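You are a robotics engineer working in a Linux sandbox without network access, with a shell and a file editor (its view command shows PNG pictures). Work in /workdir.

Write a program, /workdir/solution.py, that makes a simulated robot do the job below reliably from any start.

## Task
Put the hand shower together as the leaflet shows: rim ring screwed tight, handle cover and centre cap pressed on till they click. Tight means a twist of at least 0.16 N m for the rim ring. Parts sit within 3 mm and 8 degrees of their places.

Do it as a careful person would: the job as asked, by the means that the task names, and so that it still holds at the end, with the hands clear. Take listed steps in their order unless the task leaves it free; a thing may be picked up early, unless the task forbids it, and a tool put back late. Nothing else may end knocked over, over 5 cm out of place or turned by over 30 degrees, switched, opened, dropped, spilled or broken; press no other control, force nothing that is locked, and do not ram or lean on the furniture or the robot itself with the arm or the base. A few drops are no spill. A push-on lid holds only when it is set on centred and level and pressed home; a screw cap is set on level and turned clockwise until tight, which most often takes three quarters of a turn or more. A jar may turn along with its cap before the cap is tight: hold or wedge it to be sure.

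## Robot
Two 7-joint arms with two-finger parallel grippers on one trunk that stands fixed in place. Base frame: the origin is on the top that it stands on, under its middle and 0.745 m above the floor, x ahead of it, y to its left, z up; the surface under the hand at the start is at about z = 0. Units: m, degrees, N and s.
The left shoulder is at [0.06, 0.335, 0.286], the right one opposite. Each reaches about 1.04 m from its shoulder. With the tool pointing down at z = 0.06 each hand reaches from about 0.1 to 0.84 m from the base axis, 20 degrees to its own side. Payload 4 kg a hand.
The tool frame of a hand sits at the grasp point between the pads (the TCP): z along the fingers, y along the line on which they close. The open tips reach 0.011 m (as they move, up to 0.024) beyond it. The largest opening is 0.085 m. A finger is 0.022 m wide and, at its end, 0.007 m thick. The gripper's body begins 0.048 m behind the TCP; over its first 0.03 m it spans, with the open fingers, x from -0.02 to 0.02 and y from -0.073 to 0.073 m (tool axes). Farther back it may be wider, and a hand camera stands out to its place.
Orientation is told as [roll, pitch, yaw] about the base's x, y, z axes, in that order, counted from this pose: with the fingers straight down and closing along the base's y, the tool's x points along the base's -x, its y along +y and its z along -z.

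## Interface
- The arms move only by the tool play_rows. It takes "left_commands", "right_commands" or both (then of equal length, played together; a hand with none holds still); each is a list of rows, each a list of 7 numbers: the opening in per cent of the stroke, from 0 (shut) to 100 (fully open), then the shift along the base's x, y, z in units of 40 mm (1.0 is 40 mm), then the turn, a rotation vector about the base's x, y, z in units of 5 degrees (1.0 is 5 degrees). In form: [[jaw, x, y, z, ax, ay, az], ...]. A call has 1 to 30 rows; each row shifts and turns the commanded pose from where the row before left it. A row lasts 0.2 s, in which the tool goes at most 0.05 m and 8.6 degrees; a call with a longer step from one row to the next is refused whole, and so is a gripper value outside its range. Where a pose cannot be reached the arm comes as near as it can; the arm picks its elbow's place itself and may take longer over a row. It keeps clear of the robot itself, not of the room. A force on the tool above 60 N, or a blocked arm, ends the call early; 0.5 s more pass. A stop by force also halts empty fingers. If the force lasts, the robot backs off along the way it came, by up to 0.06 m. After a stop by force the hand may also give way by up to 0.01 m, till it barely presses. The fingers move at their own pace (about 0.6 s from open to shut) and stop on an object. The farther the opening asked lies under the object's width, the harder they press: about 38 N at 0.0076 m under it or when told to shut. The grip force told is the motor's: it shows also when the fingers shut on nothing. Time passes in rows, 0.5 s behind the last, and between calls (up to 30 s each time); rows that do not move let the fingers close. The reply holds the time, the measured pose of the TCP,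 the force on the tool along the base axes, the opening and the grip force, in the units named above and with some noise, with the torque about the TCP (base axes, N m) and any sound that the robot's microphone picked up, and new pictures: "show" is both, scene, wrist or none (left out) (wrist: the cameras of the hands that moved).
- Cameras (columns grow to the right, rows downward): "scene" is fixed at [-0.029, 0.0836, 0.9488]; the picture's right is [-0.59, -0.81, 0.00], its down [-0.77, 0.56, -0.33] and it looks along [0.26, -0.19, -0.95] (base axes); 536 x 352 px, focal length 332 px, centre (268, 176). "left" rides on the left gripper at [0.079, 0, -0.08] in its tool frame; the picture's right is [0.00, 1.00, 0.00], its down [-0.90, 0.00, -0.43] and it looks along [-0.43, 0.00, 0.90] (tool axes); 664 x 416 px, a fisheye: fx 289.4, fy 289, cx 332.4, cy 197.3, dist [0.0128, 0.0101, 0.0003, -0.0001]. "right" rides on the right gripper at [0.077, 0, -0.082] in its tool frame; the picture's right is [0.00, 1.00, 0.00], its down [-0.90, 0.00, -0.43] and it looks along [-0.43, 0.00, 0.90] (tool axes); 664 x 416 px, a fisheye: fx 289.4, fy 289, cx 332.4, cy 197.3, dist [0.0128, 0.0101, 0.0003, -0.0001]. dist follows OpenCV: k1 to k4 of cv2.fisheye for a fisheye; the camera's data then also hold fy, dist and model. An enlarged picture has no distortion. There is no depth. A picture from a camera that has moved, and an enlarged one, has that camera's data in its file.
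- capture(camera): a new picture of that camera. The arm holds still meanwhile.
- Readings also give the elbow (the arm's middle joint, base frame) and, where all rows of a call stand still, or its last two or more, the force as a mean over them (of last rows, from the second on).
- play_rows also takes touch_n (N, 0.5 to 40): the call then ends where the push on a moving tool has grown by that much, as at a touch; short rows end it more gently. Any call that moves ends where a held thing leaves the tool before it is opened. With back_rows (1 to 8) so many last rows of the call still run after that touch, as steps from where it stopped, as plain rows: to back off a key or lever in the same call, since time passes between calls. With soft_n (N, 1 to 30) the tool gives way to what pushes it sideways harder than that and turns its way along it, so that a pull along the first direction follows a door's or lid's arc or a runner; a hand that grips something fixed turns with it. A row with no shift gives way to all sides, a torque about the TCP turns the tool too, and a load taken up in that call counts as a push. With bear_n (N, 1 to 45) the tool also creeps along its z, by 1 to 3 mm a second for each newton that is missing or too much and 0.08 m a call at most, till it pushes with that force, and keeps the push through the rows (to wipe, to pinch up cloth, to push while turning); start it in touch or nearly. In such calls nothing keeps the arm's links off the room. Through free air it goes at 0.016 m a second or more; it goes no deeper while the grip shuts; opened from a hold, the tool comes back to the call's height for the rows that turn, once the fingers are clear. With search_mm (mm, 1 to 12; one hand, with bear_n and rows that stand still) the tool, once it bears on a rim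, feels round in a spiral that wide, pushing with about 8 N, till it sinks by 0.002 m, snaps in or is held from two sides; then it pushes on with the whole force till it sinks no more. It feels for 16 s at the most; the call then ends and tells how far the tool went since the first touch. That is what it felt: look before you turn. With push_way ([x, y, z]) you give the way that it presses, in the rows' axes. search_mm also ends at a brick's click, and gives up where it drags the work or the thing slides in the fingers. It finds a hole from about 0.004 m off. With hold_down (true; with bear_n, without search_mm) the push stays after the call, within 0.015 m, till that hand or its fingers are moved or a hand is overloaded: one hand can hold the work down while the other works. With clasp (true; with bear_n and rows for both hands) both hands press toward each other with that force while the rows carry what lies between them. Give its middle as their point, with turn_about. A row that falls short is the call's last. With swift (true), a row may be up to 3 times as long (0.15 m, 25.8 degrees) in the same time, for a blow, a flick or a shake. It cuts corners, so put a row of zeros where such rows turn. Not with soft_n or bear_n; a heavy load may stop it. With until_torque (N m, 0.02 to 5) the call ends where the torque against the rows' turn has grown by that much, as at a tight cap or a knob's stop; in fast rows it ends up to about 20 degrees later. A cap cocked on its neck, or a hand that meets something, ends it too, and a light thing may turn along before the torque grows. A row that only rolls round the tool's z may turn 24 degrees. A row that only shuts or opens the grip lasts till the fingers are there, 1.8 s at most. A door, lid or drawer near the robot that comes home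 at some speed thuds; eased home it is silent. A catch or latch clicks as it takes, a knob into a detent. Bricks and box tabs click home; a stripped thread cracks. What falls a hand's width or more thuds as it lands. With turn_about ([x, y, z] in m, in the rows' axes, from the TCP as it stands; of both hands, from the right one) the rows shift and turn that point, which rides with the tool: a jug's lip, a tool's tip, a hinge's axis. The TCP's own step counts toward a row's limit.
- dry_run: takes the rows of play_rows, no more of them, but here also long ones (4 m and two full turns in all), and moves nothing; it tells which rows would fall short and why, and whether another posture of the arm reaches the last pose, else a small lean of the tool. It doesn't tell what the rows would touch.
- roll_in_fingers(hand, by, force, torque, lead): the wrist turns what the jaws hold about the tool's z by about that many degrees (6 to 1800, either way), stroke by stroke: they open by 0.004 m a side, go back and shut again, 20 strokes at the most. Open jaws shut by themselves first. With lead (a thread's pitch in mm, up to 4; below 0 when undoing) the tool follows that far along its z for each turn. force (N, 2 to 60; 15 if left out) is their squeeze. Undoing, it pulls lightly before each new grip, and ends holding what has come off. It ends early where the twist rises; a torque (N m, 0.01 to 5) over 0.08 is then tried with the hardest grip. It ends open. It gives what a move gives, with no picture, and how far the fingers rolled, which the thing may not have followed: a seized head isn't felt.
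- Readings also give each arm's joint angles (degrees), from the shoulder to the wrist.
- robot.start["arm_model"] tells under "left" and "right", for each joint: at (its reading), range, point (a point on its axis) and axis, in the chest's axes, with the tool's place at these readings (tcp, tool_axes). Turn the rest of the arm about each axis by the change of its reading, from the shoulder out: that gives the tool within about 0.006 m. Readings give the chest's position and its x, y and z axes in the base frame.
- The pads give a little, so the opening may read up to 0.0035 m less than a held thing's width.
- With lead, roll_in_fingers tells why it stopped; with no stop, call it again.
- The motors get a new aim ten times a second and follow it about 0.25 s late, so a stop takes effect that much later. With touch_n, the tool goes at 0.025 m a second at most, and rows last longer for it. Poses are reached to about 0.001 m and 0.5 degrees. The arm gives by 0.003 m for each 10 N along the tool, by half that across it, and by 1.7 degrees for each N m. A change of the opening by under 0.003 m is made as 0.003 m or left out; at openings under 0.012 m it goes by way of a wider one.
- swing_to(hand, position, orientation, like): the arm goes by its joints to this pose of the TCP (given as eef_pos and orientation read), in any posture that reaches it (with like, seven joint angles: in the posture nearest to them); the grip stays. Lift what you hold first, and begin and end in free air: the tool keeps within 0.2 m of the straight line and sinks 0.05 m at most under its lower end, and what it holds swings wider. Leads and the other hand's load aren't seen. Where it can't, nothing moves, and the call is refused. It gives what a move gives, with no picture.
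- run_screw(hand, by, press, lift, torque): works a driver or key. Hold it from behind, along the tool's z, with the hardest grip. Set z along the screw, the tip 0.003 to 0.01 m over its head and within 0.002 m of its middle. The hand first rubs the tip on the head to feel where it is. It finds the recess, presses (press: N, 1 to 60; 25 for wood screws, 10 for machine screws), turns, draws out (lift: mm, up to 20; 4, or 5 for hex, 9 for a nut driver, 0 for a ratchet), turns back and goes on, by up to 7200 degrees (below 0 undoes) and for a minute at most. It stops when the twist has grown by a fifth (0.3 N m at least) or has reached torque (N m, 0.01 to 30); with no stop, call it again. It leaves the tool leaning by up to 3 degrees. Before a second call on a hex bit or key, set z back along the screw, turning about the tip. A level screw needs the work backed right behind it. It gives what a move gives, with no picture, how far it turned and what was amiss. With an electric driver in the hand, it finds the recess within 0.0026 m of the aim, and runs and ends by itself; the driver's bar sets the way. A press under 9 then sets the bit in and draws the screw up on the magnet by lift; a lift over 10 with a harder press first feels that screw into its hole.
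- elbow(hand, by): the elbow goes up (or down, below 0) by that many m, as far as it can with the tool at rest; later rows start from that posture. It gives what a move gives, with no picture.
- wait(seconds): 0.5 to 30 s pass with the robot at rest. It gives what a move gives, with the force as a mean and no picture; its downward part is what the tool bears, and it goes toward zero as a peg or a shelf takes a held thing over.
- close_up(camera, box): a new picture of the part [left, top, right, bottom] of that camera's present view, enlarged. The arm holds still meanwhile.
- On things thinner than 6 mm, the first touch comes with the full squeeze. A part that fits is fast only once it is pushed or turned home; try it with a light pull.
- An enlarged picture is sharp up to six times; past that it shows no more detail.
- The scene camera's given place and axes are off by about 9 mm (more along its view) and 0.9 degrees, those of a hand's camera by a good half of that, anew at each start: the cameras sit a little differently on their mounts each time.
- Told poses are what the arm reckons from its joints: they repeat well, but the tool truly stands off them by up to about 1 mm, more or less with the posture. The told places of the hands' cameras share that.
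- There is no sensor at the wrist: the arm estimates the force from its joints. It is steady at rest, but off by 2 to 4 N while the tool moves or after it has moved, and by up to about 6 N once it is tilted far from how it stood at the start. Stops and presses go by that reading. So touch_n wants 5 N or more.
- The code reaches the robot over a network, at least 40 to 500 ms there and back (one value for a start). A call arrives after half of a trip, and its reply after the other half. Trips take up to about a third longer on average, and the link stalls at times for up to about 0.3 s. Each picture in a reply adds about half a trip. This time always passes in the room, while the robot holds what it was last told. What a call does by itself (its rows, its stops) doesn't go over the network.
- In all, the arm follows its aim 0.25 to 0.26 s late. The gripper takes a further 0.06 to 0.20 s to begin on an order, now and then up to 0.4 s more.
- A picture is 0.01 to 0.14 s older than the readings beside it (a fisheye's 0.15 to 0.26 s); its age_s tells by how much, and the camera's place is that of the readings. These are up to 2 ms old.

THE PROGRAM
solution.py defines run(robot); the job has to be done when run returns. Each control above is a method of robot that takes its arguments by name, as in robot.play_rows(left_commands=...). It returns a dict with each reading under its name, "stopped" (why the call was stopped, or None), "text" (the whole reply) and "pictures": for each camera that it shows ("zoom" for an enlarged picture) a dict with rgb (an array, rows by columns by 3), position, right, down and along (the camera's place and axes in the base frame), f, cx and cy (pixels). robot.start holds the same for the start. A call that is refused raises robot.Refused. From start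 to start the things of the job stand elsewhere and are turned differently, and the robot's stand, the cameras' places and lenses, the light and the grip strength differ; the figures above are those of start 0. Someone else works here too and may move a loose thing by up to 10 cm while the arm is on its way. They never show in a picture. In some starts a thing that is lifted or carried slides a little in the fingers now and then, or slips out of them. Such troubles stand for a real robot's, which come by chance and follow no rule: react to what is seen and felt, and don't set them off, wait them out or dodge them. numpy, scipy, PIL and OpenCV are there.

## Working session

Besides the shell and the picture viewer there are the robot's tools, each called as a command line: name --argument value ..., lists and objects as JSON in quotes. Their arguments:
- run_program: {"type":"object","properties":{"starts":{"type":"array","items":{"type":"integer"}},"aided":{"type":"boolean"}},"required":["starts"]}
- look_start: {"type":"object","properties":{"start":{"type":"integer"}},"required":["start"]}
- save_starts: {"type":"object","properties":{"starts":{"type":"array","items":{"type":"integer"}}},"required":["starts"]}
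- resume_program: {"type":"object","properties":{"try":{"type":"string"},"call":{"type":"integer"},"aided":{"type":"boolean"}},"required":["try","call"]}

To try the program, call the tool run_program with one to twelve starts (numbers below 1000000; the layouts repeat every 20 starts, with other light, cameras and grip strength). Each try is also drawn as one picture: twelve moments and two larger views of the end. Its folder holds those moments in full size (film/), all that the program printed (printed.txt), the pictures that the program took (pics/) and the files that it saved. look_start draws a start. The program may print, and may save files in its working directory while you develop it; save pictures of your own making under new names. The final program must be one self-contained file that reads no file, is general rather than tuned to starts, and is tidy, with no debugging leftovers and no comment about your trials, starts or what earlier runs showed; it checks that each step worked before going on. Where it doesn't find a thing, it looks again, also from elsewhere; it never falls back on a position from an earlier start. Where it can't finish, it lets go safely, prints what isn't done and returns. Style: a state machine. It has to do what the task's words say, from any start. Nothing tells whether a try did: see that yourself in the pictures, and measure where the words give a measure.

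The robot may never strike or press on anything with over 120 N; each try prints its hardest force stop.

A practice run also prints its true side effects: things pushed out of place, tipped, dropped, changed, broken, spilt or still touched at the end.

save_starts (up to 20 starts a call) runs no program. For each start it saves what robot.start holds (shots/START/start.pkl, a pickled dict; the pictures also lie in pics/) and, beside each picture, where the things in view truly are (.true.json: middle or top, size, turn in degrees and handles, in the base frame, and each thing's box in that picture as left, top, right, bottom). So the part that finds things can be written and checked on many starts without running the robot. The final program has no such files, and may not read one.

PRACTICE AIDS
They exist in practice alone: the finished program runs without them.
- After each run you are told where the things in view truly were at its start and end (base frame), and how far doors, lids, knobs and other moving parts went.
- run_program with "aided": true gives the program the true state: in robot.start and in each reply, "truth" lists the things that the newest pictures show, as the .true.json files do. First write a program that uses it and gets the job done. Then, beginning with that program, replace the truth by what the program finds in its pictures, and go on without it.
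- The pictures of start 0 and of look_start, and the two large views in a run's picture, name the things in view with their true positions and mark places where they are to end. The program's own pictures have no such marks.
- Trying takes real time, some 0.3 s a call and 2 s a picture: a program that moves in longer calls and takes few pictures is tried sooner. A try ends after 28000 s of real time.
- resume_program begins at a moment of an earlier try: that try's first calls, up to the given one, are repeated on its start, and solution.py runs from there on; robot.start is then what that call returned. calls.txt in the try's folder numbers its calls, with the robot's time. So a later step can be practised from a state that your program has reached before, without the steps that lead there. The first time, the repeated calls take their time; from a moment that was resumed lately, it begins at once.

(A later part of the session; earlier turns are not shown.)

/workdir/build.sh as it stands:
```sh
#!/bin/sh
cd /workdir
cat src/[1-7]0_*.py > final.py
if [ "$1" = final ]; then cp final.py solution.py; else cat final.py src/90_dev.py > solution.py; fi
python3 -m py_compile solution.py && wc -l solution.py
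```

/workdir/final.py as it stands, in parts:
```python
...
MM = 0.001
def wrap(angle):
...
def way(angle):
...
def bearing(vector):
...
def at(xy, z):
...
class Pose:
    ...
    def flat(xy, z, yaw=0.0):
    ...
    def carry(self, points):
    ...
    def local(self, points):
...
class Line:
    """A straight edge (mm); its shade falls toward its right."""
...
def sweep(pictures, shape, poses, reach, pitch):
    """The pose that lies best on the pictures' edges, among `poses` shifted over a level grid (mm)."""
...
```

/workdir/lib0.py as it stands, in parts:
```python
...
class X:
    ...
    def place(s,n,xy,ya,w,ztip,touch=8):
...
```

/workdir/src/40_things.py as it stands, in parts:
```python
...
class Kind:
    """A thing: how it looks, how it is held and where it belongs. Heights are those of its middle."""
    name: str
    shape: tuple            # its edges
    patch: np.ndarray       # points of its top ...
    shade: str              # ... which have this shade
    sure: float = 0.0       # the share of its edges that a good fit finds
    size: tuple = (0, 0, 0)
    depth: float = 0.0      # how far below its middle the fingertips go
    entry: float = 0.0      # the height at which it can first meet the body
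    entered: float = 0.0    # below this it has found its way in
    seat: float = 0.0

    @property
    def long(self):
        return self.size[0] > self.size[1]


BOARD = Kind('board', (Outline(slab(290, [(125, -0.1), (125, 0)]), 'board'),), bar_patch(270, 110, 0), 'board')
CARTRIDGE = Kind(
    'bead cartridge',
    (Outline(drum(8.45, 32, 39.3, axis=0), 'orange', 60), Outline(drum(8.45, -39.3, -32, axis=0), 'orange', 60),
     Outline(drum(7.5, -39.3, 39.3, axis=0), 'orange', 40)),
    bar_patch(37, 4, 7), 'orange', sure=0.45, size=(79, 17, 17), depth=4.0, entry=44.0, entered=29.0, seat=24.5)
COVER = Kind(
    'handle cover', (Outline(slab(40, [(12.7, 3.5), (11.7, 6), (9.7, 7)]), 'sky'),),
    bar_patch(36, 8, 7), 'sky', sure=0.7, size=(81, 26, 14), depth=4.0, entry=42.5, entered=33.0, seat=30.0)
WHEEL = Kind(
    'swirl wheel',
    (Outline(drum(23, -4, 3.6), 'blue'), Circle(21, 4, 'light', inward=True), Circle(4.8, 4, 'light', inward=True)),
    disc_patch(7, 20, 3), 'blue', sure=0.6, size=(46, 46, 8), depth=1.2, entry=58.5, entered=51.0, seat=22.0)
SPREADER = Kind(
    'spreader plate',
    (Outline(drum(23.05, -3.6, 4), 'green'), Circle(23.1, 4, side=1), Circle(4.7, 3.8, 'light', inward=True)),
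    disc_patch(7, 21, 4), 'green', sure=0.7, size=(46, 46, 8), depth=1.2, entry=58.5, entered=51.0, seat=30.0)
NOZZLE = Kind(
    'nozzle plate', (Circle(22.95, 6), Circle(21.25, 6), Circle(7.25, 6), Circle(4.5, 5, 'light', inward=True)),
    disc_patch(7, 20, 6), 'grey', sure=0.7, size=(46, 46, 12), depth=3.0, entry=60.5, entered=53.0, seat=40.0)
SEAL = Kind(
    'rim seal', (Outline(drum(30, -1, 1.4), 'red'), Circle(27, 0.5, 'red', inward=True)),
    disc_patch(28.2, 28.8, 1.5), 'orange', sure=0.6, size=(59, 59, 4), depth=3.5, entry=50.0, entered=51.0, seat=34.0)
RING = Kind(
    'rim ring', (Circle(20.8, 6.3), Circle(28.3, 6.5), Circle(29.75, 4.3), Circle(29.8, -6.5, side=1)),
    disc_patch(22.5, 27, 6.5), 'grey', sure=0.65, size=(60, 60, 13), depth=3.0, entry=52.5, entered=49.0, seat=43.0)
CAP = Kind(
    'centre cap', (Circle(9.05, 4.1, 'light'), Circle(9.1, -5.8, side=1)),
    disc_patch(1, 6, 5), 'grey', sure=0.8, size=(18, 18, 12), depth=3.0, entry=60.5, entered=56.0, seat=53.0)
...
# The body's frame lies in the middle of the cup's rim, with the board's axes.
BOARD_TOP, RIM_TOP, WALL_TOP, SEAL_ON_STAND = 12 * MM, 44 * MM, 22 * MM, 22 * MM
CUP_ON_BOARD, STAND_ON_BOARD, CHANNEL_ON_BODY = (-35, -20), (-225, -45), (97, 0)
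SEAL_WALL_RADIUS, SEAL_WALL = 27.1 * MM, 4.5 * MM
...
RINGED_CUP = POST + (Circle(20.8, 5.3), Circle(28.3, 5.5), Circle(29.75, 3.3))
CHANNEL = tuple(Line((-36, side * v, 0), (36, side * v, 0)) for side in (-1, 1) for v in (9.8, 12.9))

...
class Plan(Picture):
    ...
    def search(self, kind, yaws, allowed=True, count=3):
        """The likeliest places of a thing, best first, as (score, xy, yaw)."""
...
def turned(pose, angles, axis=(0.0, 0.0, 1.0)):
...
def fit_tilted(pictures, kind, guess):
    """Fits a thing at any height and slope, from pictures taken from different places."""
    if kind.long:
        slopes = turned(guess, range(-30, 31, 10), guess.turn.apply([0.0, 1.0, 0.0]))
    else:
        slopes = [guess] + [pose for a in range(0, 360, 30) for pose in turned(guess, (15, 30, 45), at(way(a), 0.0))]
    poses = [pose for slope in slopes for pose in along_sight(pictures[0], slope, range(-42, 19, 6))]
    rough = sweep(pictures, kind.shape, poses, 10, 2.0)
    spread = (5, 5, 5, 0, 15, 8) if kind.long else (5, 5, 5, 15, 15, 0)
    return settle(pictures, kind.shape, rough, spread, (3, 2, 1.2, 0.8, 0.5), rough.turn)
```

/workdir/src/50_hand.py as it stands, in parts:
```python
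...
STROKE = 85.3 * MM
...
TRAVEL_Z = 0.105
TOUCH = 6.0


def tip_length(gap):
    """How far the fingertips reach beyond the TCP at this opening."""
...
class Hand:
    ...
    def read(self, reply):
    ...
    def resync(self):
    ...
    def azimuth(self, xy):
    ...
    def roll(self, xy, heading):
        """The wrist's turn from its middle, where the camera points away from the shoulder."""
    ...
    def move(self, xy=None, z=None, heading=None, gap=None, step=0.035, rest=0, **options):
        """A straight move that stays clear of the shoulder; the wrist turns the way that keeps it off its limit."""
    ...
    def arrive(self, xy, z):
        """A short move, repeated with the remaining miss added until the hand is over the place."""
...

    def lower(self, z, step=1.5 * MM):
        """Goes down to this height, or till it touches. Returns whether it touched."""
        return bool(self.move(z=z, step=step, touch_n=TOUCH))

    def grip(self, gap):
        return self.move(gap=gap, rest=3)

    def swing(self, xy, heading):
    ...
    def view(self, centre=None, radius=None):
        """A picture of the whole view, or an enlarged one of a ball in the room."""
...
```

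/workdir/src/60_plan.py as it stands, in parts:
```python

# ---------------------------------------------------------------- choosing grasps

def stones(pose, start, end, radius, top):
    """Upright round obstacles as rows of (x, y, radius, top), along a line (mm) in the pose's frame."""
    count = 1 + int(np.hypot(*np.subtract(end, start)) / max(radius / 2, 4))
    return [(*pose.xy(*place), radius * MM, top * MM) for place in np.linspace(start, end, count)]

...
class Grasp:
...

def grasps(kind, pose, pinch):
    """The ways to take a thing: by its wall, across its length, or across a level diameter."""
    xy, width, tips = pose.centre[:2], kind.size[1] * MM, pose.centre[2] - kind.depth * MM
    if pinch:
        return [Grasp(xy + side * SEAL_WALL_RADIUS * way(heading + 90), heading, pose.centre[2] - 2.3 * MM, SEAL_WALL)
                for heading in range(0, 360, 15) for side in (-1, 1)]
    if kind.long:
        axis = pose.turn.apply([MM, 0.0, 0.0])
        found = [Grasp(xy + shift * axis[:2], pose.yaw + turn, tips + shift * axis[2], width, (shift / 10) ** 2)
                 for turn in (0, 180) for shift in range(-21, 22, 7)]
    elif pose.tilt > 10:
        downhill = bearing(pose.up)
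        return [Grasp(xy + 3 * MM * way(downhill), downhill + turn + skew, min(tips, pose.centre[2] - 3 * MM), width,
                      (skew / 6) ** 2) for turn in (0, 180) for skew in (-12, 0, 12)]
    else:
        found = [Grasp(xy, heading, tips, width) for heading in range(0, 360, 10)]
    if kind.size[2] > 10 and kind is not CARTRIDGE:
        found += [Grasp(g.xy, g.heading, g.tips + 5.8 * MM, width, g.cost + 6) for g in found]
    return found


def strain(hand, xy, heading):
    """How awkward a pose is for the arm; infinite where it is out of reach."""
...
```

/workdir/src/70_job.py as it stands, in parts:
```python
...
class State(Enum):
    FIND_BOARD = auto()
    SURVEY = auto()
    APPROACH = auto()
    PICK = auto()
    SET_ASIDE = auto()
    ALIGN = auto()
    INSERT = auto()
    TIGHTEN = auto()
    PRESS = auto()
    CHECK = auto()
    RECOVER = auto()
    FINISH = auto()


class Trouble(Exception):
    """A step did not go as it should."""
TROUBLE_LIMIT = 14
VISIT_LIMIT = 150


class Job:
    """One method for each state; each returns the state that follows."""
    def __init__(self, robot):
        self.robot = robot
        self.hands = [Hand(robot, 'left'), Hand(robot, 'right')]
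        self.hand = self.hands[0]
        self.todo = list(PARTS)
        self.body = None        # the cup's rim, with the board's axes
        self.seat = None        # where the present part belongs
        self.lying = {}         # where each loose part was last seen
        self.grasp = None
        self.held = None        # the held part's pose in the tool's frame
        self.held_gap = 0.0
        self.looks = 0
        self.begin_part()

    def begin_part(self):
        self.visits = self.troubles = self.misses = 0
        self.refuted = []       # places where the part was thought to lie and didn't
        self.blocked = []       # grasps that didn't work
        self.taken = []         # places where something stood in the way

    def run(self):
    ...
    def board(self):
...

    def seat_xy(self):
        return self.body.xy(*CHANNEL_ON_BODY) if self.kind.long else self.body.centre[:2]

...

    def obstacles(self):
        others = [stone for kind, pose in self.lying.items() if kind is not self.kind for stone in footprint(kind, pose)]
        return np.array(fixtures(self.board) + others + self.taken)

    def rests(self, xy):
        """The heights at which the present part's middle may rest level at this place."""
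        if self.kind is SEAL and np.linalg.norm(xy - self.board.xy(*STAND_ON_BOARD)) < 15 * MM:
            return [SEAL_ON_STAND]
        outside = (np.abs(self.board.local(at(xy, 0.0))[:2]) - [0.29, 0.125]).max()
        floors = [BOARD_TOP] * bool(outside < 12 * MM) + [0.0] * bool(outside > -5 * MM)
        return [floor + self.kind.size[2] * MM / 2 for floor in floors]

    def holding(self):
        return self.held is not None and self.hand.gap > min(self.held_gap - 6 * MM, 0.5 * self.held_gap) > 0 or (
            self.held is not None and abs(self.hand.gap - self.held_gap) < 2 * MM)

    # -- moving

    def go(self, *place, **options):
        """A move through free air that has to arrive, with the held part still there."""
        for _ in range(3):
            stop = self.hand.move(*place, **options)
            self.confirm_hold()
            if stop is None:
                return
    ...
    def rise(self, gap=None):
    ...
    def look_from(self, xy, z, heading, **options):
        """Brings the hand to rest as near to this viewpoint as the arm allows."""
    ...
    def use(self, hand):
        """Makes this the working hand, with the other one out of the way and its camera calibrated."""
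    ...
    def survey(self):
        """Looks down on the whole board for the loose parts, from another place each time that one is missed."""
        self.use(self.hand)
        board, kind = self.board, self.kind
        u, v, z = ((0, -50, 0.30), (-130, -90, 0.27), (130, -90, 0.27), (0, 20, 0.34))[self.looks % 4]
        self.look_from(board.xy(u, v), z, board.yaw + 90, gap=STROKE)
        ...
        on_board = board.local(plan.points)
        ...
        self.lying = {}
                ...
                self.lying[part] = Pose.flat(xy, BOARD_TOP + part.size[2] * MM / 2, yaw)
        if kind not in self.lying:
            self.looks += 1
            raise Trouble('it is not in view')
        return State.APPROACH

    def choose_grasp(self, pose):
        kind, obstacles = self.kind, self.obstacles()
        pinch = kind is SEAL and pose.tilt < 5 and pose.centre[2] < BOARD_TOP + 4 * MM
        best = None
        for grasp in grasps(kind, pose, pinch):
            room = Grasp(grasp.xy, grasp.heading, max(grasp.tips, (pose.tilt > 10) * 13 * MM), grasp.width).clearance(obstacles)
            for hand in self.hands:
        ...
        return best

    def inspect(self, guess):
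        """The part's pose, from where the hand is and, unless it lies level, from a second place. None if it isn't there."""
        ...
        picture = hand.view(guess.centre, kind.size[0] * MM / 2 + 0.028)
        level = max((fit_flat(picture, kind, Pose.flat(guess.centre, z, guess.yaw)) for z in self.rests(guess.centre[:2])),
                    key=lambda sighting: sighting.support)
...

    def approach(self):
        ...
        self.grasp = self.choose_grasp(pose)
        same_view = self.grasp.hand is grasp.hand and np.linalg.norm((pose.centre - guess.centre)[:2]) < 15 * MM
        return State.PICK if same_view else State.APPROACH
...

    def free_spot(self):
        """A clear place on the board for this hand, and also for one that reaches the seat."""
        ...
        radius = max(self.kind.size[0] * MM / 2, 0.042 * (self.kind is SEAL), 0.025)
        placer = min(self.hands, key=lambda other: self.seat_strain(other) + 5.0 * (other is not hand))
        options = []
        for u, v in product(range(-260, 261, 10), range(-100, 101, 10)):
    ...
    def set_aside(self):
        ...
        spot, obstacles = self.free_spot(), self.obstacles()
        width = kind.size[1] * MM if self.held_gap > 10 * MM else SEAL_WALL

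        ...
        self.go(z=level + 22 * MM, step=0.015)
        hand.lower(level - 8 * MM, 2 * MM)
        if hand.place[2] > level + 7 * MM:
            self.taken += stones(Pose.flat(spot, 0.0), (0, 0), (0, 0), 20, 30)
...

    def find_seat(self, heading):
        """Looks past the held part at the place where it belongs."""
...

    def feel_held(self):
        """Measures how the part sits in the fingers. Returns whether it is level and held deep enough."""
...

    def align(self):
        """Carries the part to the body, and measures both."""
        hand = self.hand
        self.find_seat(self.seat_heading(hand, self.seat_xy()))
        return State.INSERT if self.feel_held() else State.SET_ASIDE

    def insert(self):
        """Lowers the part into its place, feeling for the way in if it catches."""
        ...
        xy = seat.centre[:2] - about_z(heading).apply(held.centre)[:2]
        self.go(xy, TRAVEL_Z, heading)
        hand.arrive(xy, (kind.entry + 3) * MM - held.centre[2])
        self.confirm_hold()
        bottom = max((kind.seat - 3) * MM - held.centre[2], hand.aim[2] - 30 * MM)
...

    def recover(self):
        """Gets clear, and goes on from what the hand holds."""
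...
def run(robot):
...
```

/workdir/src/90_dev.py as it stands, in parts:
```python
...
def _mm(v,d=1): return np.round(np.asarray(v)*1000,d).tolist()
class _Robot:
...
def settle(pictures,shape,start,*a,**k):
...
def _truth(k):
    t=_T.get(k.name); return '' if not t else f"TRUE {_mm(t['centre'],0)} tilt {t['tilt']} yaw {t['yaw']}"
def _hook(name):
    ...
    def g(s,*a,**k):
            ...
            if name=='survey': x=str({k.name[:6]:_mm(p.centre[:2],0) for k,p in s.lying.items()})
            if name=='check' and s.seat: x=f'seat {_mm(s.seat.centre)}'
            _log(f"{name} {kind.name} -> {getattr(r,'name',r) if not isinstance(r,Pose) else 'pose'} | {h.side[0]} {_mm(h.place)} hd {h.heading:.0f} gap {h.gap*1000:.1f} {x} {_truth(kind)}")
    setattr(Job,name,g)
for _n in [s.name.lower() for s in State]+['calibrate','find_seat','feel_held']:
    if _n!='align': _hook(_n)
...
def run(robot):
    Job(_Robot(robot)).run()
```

```bash
cd /workdir && python3 - <<'E'
import re
def sub(path,old,new,cnt=1):
    s=open(path).read(); assert s.count(old)>=1,(path,old); open(path,'w').write(s.replace(old,new) if cnt==0 else s.replace(old,new,cnt))
T='src/40_things.py'
sub(T,"""    seat: float = 0.0

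""","""    seat: float = 0.0
    probe: float = 0.0      # the opening at which the fingertips feel its top

""")
sub(T,"entered=51.0, seat=22.0)","entered=51.0, seat=22.0, probe=12.5)")
sub(T,"entered=51.0, seat=30.0)","entered=51.0, seat=30.0, probe=12.5)")
sub(T,"entered=53.0, seat=40.0)","entered=53.0, seat=40.0, probe=16.0)")
sub(T,"entered=49.0, seat=43.0)","entered=49.0, seat=43.0, probe=43.0)")
sub(T,"depth=3.5, entry=50.0","depth=2.3, entry=50.0")
sub(T,"(97, 0)","(96.3, 0)")
sub(T,"SEAL_ON_STAND = 12","STAND_TOP = 12")
sub(T,"""CHANNEL = tuple(Line((-36, side * v, 0), (36, side * v, 0)) for side in (-1, 1) for v in (9.8, 12.9))""",
"""CHANNEL = (tuple(Line((-36, v, 0), (36, v, 0)) for v in (-12.9, -9.8, 9.8, 12.9))
           + tuple(Line((u, v - 0.9, 0), (u, v + 0.9, 0), count=8) for u in (-40.8, 40.8) for v in (-11.35, 11.35)))""")
H='src/50_hand.py'
sub(H,'''    def lower(self, z, step=1.5 * MM):
        """Goes down to this height, or till it touches. Returns whether it touched."""
        return bool(self.move(z=z, step=step, touch_n=TOUCH))

    def grip(self, gap):
        return self.move(gap=gap, rest=3)
''','''    def lower(self, z, step=1.5 * MM, force=TOUCH):
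        """Goes down to this height, or till it touches. Returns whether it touched."""
        return bool(self.move(z=z, step=step, touch_n=force))

    def grip(self, gap):
        return self.move(gap=gap, rest=3)

    def screw(self, degrees):
        """Turns what lies between the fingers along the ring's thread. Returns how far they rolled."""
        self.read(self.robot.roll_in_fingers(hand=self.side, by=degrees, force=25.0, torque=TIGHT * (1 + (degrees < 0)),
                                             lead=float(np.copysign(PITCH, degrees))))
        self.resync()
        self.jaw = min(100.0, 100.0 * self.gap / STROKE) * (degrees > 0)
        return abs(float(re.search(r'fingers rolled: (-?[\\d.]+)', self.text).group(1)))
''')
sub(H,"TOUCH = 6.0\n","TOUCH = 6.0         # N\nTIGHT = 0.4         # N m\nPITCH = 2.0         # mm\n")
P='src/60_plan.py'
s=open(P).read()
a=s.index("def grasps("); b=s.index("    if kind.long:\n        axis")
s=s[:a]+'''def wall_grasps(pose, floor):
    """The ways to pinch the seal's wall; where it slopes, near its highest point."""
    found = []
    for angle in range(0, 360, 15):
        wall = pose.carry(at(SEAL_WALL_RADIUS * way(angle), 0.0))
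        outward = bearing(wall - pose.centre)
        cost = (wrap(outward - bearing(-pose.up)) / 20) ** 2 if pose.tilt > LEVEL else 0.0
        found += [Grasp(wall[:2], outward + turn, max(wall[2] - SEAL.depth * MM, floor), SEAL_WALL, cost) for turn in (-90, 90)]
    return found


def grasps(kind, pose):
    """The ways to take a stiff thing: across its length, or across a level diameter."""
    xy, width, tips = pose.centre[:2], kind.size[1] * MM, pose.centre[2] - kind.depth * MM
'''+s[b:]
s=s.replace("choosing grasps\n\n","choosing grasps\n\nLEVEL = 4.0     # a part that slopes more than this is laid flat before it is put in\n\n\n")
open(P,'w').write(s)

J='src/70_job.py'
sub(J,"    PICK = auto()\n","    LOOSEN = auto()\n    PICK = auto()\n")
sub(J,"    CHECK = auto()\n","    CHECK = auto()\n    CHECK_SEAL = auto()\n")
sub(J,"VISIT_LIMIT = 150\n","VISIT_LIMIT = 150\nSEATED = 2 * MM\n")
sub(J,"        self.seat = None        # where the present part belongs\n","")
sub(J,"""        self.visits = self.troubles = self.misses = 0
""","""        self.visits = self.troubles = self.misses = 0
        self.handled = False    # it has been lifted
        self.fastened = False   # it has clicked, or is screwed tight
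""")
s=open(J).read()
a=s.index("    def seat_xy(self):"); b=s.index("    def obstacles(self):")
s=s[:a]+'''    @property
    def seat(self):
        """Where the present part belongs."""
        xy = self.body.xy(*CHANNEL_ON_BODY) if self.kind.long else self.body.centre
        return Pose(at(xy, self.kind.seat * MM), self.body.turn)

    def seat_heading(self, hand):
        """Along the handle for long parts; for round ones near the present heading, with the wrist at ease."""
        xy = self.seat.centre
        if self.kind.long:
            return min((self.body.yaw, self.body.yaw + 180), key=lambda heading: abs(hand.roll(xy, heading)))
        return hand.azimuth(xy) + float(np.clip(hand.roll(xy, hand.heading), -45, 45))

    def seat_strain(self, hand):
        return strain(hand, self.seat.centre, self.seat_heading(hand))

    def placer(self):
        """The hand that suits the seat."""
        return min(self.hands, key=lambda hand: self.seat_strain(hand) + 5.0 * (hand is not self.hand))

'''+s[b:]
a=s.index("    def rests(self, xy):"); b=s.index("    # -- moving")
s=s[:a]+'''    def on_stand(self, pose):
        return self.kind is SEAL and np.linalg.norm(pose.centre[:2] - self.board.xy(*STAND_ON_BOARD)) < 15 * MM

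    def on_seat(self, pose):
        return np.linalg.norm((pose.centre - self.seat.centre)[:2]) < 15 * MM

    def rests(self, guess):
        """The heights at which the present part's middle may rest level at about this place."""
        if self.on_stand(guess):
            return [STAND_TOP]
        if self.on_seat(guess):
            return [guess.centre[2]]
        outside = (np.abs(self.board.local(guess.centre)[:2]) - [0.29, 0.125]).max()
        floors = [BOARD_TOP] * bool(outside < 12 * MM) + [0.0] * bool(outside > -5 * MM)
        return [floor + self.kind.size[2] * MM / 2 for floor in floors]

    def holding(self):
        return self.held is not None and self.hand.gap > max(self.held_gap - 5 * MM, self.held_gap / 2)

'''+s[b:]
s=s.replace('''        if kind not in self.lying:
            self.looks += 1
            raise Trouble('it is not in view')
        return State.APPROACH
''','''        if kind in self.lying:
            return State.APPROACH
        self.looks += 1
        if self.looks % 4 == 0:
            self.refuted = []
        if self.handled:
            return State.CHECK
        raise Trouble('it is not in view')
''')
s=s.replace('''        pinch = kind is SEAL and pose.tilt < 5 and pose.centre[2] < BOARD_TOP + 4 * MM
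        best = None
        for grasp in grasps(kind, pose, pinch):
''','''        best = None
        for grasp in wall_grasps(pose, STAND_TOP * self.on_stand(pose)) if kind is SEAL else grasps(kind, pose):
''')
s=s.replace("for z in self.rests(guess.centre[:2]))","for z in self.rests(guess))")
a=s.index("        same_view ="); b=s.index("    def free_spot(self):")
s=s[:a]+'''        if self.grasp.hand is not grasp.hand or np.linalg.norm((pose.centre - guess.centre)[:2]) > 15 * MM:
            return State.APPROACH
        return State.LOOSEN if self.on_stand(pose) and pose.tilt <= LEVEL else State.PICK

    def loosen(self):
        """Pushes one side of the seal up over the stand's spigot, so that the fingers can get at its wall."""
        hand, grasp, seal = self.hand, self.grasp, self.lying[SEAL]
        middle, outward, tip = seal.centre[:2], bearing(grasp.xy - seal.centre[:2]), tip_length(0.0)
        self.blocked.append(grasp)
        self.go(middle + 39.5 * MM * way(outward), TRAVEL_Z, grasp.heading, gap=0.0, rest=2)
        hand.arrive(middle + 39.5 * MM * way(outward), 32 * MM + tip)
        if hand.lower(19.5 * MM + tip, 2 * MM):
            raise Trouble('the fingers met something on their way down')
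        self.blocked.pop()
        self.go(hand.aim[:2] - 3 * MM * way(outward), step=2 * MM, rest=1)
        self.go(hand.aim[:2] - 4.5 * MM * way(outward), 23.5 * MM + tip, step=2 * MM, rest=1)
        self.go(z=40 * MM + tip, step=6 * MM)
        shift = -4.5 * MM * way(outward)
        self.lying[SEAL] = turned(Pose.flat(middle + shift, STAND_TOP), [8.0], at(way(outward - 90), 0.0))[0]
        grasp.xy = grasp.xy + shift
        return State.PICK

    def pick(self):
        hand, kind, grasp, pose = self.hand, self.kind, self.grasp, self.lying[self.kind]
        pinch = kind is SEAL
        self.blocked.append(grasp)
        self.go(grasp.xy, hand.aim[2], grasp.heading, gap=grasp.opening)
        hand.arrive(grasp.xy, max(grasp.tips + 16 * MM, 32 * MM) + tip_length(grasp.opening))
        level = grasp.tips + tip_length(grasp.width)
        if hand.lower(level - 3 * MM * pinch, 2 * MM) and hand.place[2] > level:
            if hand.tips > max(grasp.tips, BOARD_TOP * (pose.tilt > 10)) + 3 * MM:
                raise Trouble('the fingers met something on their way down')
            hand.move(z=hand.aim[2] + tip_length(grasp.width) - tip_length(grasp.opening))
        hand.grip(0.0)
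        if abs(hand.gap - grasp.width) > min(4 * MM, grasp.width / 2):
            raise Trouble('the fingers did not close on it')
        self.blocked.pop()
        middle = hand.tool.local(pose.centre)
        middle[1] = np.sign(middle[1]) * SEAL_WALL_RADIUS * pinch
        self.held = Pose(middle, hand.turn.inv() * pose.turn if pose.tilt > LEVEL else Rotation.identity())
        self.held_gap = hand.gap
        self.refuted, self.handled, self.fastened = [], True, False
        del self.lying[kind]
        if kind is RING and self.on_seat(pose):
            hand.screw(-1080.0)
        self.go(z=hand.aim[2] + 27 * MM, step=0.01, rest=1)
        self.rise()
        return State.ALIGN if pose.tilt <= LEVEL and np.isfinite(self.seat_strain(hand)) else State.SET_ASIDE

'''+s[b:]
s=s.replace('''        placer = min(self.hands, key=lambda other: self.seat_strain(other) + 5.0 * (other is not hand))
        options = []''','''        placer, options = self.placer(), []''')
s=s.replace("width = kind.size[1] * MM if self.held_gap > 10 * MM else SEAL_WALL","width = SEAL_WALL if kind is SEAL else kind.size[1] * MM")
s=s.replace("        hand.lower(level - 8 * MM, 2 * MM)\n","        hand.lower(BOARD_TOP + tip_length(hand.gap) - 3 * MM, 2 * MM)\n")
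a=s.index("    def find_seat(self, heading):"); b=s.index("    def feel_held(self):")
s=s[:a]+'''    def find_seat(self):
        """Looks past the held part at the place where it belongs, and renews the body's pose."""
        hand, kind, heading = self.hand, self.kind, self.seat_heading(self.hand)
        self.look_from(self.seat.centre[:2] - (0.072 if kind.long else 0.055) * way(heading), TRAVEL_Z, heading)
        if kind.long:
            guess = Pose(at(self.seat.centre, WALL_TOP), self.body.turn)
            picture = hand.view(guess.centre, 0.058)
            rough = sweep([picture], CHANNEL, turned(guess, np.arange(-2, 2.1, 0.5)), 5, 0.3)
            rough = Pose(guess.carry(np.clip(guess.local(rough.centre), [-MM, -1, 0], [MM, 1, 0])), rough.turn)
            sighting = settle([picture], CHANNEL, rough, (1, 1, 0, 0, 0, 1), (1.2, 0.7, 0.5), guess.turn)
        else:
            picture = hand.view(self.body.centre, 0.042)
            rough = sweep([picture], self.cup_shape, [self.body], 8, 0.3)
            sighting = settle([picture], self.cup_shape, rough, (1, 1, 0, 0, 0, 0), (0.5, 0.4))
        if sighting.support < 0.4:
            self.body = None
            raise Trouble('the shower body is not where it was')
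        self.body = Pose(at(sighting.pose.xy(-CHANNEL_ON_BODY[0] * kind.long, 0), RIM_TOP), sighting.pose.turn)

'''+s[b:]
a=s.index("    def align(self):"); b=s.index("    def insert(self):")
s=s[:a]+'''    def align(self):
        """Carries the part to the body, and measures both."""
        self.find_seat()
        return State.INSERT if self.feel_held() else State.SET_ASIDE

'''+s[b:]
s=s.replace('''        self.go(xy, TRAVEL_Z, heading)
        hand.arrive(xy, (kind.entry''','''        self.go(xy, TRAVEL_Z, heading)
        hand.snapped = False
        hand.arrive(xy, (kind.entry''')
a=s.index("        self.held = None\n        hand.snapped = hand.snapped"); b=s.index("    def recover(self):")
s=s[:a]+'''        self.held, self.fastened = None, hand.snapped and kind in (COVER, CAP)
        self.rise(hand.gap + 10 * MM)
        return State.PRESS if kind in (COVER, CAP) and not self.fastened else State.CHECK

    def tighten(self):
        """Screws the ring down till its twist rises, and rises again at once."""
        hand, self.held = self.hand, None
        for _ in range(4):
            if hand.screw(1080.0) < 30 and 'twist' in hand.text:
                self.fastened = True
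                self.rise()
                return State.CHECK
        raise Trouble('it does not get tight')

    def feel_top(self):
        """Lowers the fingertips onto the part in its place. Returns how much too high they stop."""
        hand, kind, xy = self.hand, self.kind, self.seat.centre[:2]
        tip = tip_length(kind.probe * MM)
        top = (kind.seat + kind.size[2] / 2) * MM + tip
        self.go(xy, TRAVEL_Z, self.seat_heading(hand), gap=kind.probe * MM, rest=2)
        hand.arrive(xy, 70 * MM + tip)
        for force in (TOUCH, 2 * TOUCH):
            if not hand.lower(top - 4 * MM, 2 * MM, force) or hand.place[2] < top + SEATED:
                break
        return hand.place[2] - top

    def press(self):
        """Presses the part home with the shut fingers, harder step by step, till it snaps."""
        hand = self.hand
        hand.snapped = False
        if -SEATED < self.feel_top() < 3 * SEATED:
            idle, limit = hand.push, hand.aim[2] - 25 * MM
            while not hand.snapped and hand.push - idle < 50 and hand.aim[2] > limit:
                if hand.move(z=hand.aim[2] - (3.0 if hand.push - idle < 35 else 1.2) * MM, step=1.5 * MM, rest=1):
                    break
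        self.fastened = hand.snapped
        self.rise()
        if not self.fastened:
            raise Trouble('it does not click')
        return State.CHECK

    def check(self):
        """Feels whether the part sits at its height, and is fastened if it has to be."""
        kind = self.kind
        self.use(self.placer())
        if kind is SEAL:
            return State.CHECK_SEAL
        excess = self.feel_top()
        self.rise()
        if excess < -SEATED:
            raise Trouble('it is not in its place')
        if excess > SEATED or (kind is RING and not self.fastened):
            self.lying[kind] = Pose(self.seat.centre + [0.0, 0.0, excess], self.seat.turn)
            raise Trouble('it does not sit right')
        if kind in (COVER, CAP) and not self.fastened:
            return State.PRESS
        return self.next_part()

    def check_seal(self):
        """Looks whether the seal lies round the cup. If one side has caught on the rim, the fingers spread it off."""
        hand, seat = self.hand, self.seat
        heading = self.seat_heading(hand)
        self.look_from(seat.centre[:2] - 0.06 * way(heading), TRAVEL_Z, heading, gap=STROKE)
        pose = self.inspect(seat, SEATED_SEAL)
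        if pose is None:
            raise Trouble('it is not in its place')
        offset = pose.centre - seat.centre
        if np.linalg.norm(offset) < SEATED and pose.tilt <= LEVEL:
            return self.next_part()
        self.misses += 1
        if self.misses % 4 == 0 or not self.on_seat(pose):
            self.lying[SEAL] = pose
            raise Trouble('it does not sit right')
        across = bearing(pose.up if pose.tilt > LEVEL else offset) + 90
        heading = min((across, across + 180), key=lambda h: abs(hand.roll(seat.centre, h)))
        self.go(seat.centre[:2], TRAVEL_Z, heading, gap=11 * MM, rest=2)
        hand.arrive(seat.centre[:2], 66 * MM + tip_length(11 * MM))
        hand.lower(47 * MM + tip_length(11 * MM))
        hand.move(z=hand.aim[2] - 1.5 * MM, gap=38 * MM, rest=3)
        self.rise(20 * MM)
        return State.CHECK_SEAL

    def next_part(self):
        self.todo.pop(0)
        self.begin_part()
        return State.APPROACH if self.todo else State.FINISH

'''+s[b:]
s=s.replace("pose = self.inspect(seat, SEATED_SEAL)","pose = self.inspect(seat)")
open(J,'w').write(s)

D='src/90_dev.py'
sub(D,"            if name=='check' and s.seat: x=f'seat {_mm(s.seat.centre)}'\n","            if name=='feel_top' and isinstance(r,float): r=round(r*1000,1)\n            if name=='find_seat' and s.body: x=f'seat {_mm(s.seat.centre)}'\n")
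sub(D,"['calibrate','find_seat','feel_held']","['calibrate','find_seat','feel_held','feel_top']")
sub(D,"    Job(_Robot(robot)).run()","    j=Job(_Robot(robot)); j.todo=j.todo[FIRST:]; j.run()\nFIRST=0")
sub(D,"""{_mm(t['centre'],0)} tilt""","""{_mm(t.get('centre',[0,0,0]),0)} tilt""")
E
./build.sh; python3 -m pyflakes final.py 2>/dev/null; grep -n "SEAL_ON_STAND\|seat_xy" final.py
```

```text
1413 solution.py
```

run_program --starts '[21,24]' --aided true

```text
start 21: the program ran to its end; ended at 839 s after 412 calls; force stops 0; side effects: none; picture: runs/030_start21/film.png
truly, at the start (base frame, m): bead cartridge middle [0.524, -0.223, 0.02], turned -129.0 degrees; swirl wheel middle [0.21, 0.067, 0.016], turned 165.0 degrees; spreader plate middle [0.289, -0.238, 0.016], turned 139.0 degrees; nozzle plate middle [0.323, 0.013, 0.018], turned -60.0 degrees; rim seal middle [0.177, -0.014, 0.022], turned -45.0 degrees; handle cover middle [0.552, -0.299, 0.019], turned -141.0 degrees; rim ring middle [0.374, -0.303, 0.019], turned 79.0 degrees; centre cap middle [0.491, -0.166, 0.018], turned 2.0 degrees; hand shower leaflet middle [0.53, 0.044, 0.133], turned -47.0 degrees; shower body middle [0.376, -0.178, 0.033], turned -45.0 degrees; hand shower board middle [0.368, -0.142, 0.015], turned -45.0 degrees
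truly, at the end (base frame, m): bead cartridge middle [0.397, -0.197, 0.025], turned 134.0 degrees; swirl wheel middle [0.329, -0.131, 0.022], turned 166.0 degrees; spreader plate middle [0.329, -0.13, 0.03], turned 141.0 degrees; nozzle plate middle [0.329, -0.131, 0.04], turned -58.0 degrees; rim seal middle [0.33, -0.131, 0.034], turned -112.0 degrees; handle cover middle [0.397, -0.199, 0.03], turned 134.0 degrees; rim ring middle [0.329, -0.13, 0.043], turned 73.0 degrees; centre cap middle [0.342, -0.124, 0.055], turned -85.0 degrees
rim seal: the fingers did not close on it
rim ring: it slipped out of the fingers
centre cap: it does not click
centre cap: it is not where it was seen
centre cap: it is not where it was seen
centre cap: the move ended early (out of reach)
centre cap: the move ended early (out of reach)
centre cap: the move ended early (out of reach)
centre cap: the move ended early (out of reach)
centre cap: the move ended early (out of reach)
centre cap: the move ended early (out of reach)
centre cap: the move ended early (out of reach)
centre cap: the move ended early (out of reach)
centre cap: the move ended early (out of reach)
centre cap: the move ended early (out of reach)
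centre cap: the move ended early (out of reach)
centre cap: the move ended early (out of reach)
Not done: centre cap

start 24: the program ran to its end; ended at 1527 s after 1034 calls; force stops 1, the hardest at 60 N; side effects: none; picture: runs/030_start24/film.png
truly, at the start (base frame, m): bead cartridge middle [0.433, -0.344, 0.021], turned -52.0 degrees; swirl wheel middle [0.253, 0.153, 0.014], turned -97.0 degrees; spreader plate middle [0.27, -0.091, 0.016], turned 27.0 degrees; nozzle plate middle [0.299, 0.009, 0.018], turned -67.0 degrees; rim seal middle [0.177, -0.014, 0.022], turned -45.0 degrees; handle cover middle [0.57, -0.272, 0.019], turned 126.0 degrees; rim ring middle [0.33, -0.254, 0.019], turned 75.0 degrees; centre cap middle [0.395, -0.107, 0.018], turned 7.0 degrees; hand shower leaflet middle [0.55, 0.041, 0.133], turned -45.0 degrees; shower body middle [0.376, -0.178, 0.033], turned -45.0 degrees; hand shower board middle [0.368, -0.141, 0.015], turned -45.0 degrees; blue pyjama top middle [0.794, -0.28, 0.039], its own corners (two of the hem, then the upper outer ends) [[0.778, -0.468, 0.002], [0.981, -0.263, 0.002], [0.859, -0.246, 0.047], [0.758, -0.34, 0.047]], the middle of its top edge [0.866, -0.35, 0.047], 43% lying open
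truly, at the end (base frame, m): bead cartridge middle [0.397, -0.197, 0.024], turned -45.0 degrees; swirl wheel middle [0.329, -0.13, 0.022], turned 161.0 degrees; spreader plate middle [0.329, -0.13, 0.03], turned -7.0 degrees; nozzle plate middle [0.329, -0.13, 0.04], turned -66.0 degrees; rim seal middle [0.329, -0.13, 0.034], turned -103.0 degrees; handle cover middle [0.397, -0.198, 0.03], turned 135.0 degrees; rim ring middle [0.329, -0.13, 0.043], turned 77.0 degrees; centre cap middle [0.237, -0.122, 0.018], turned 92.0 degrees
rim seal: the fingers did not close on it
rim seal: it is not where it was seen
Not done: centre cap
```

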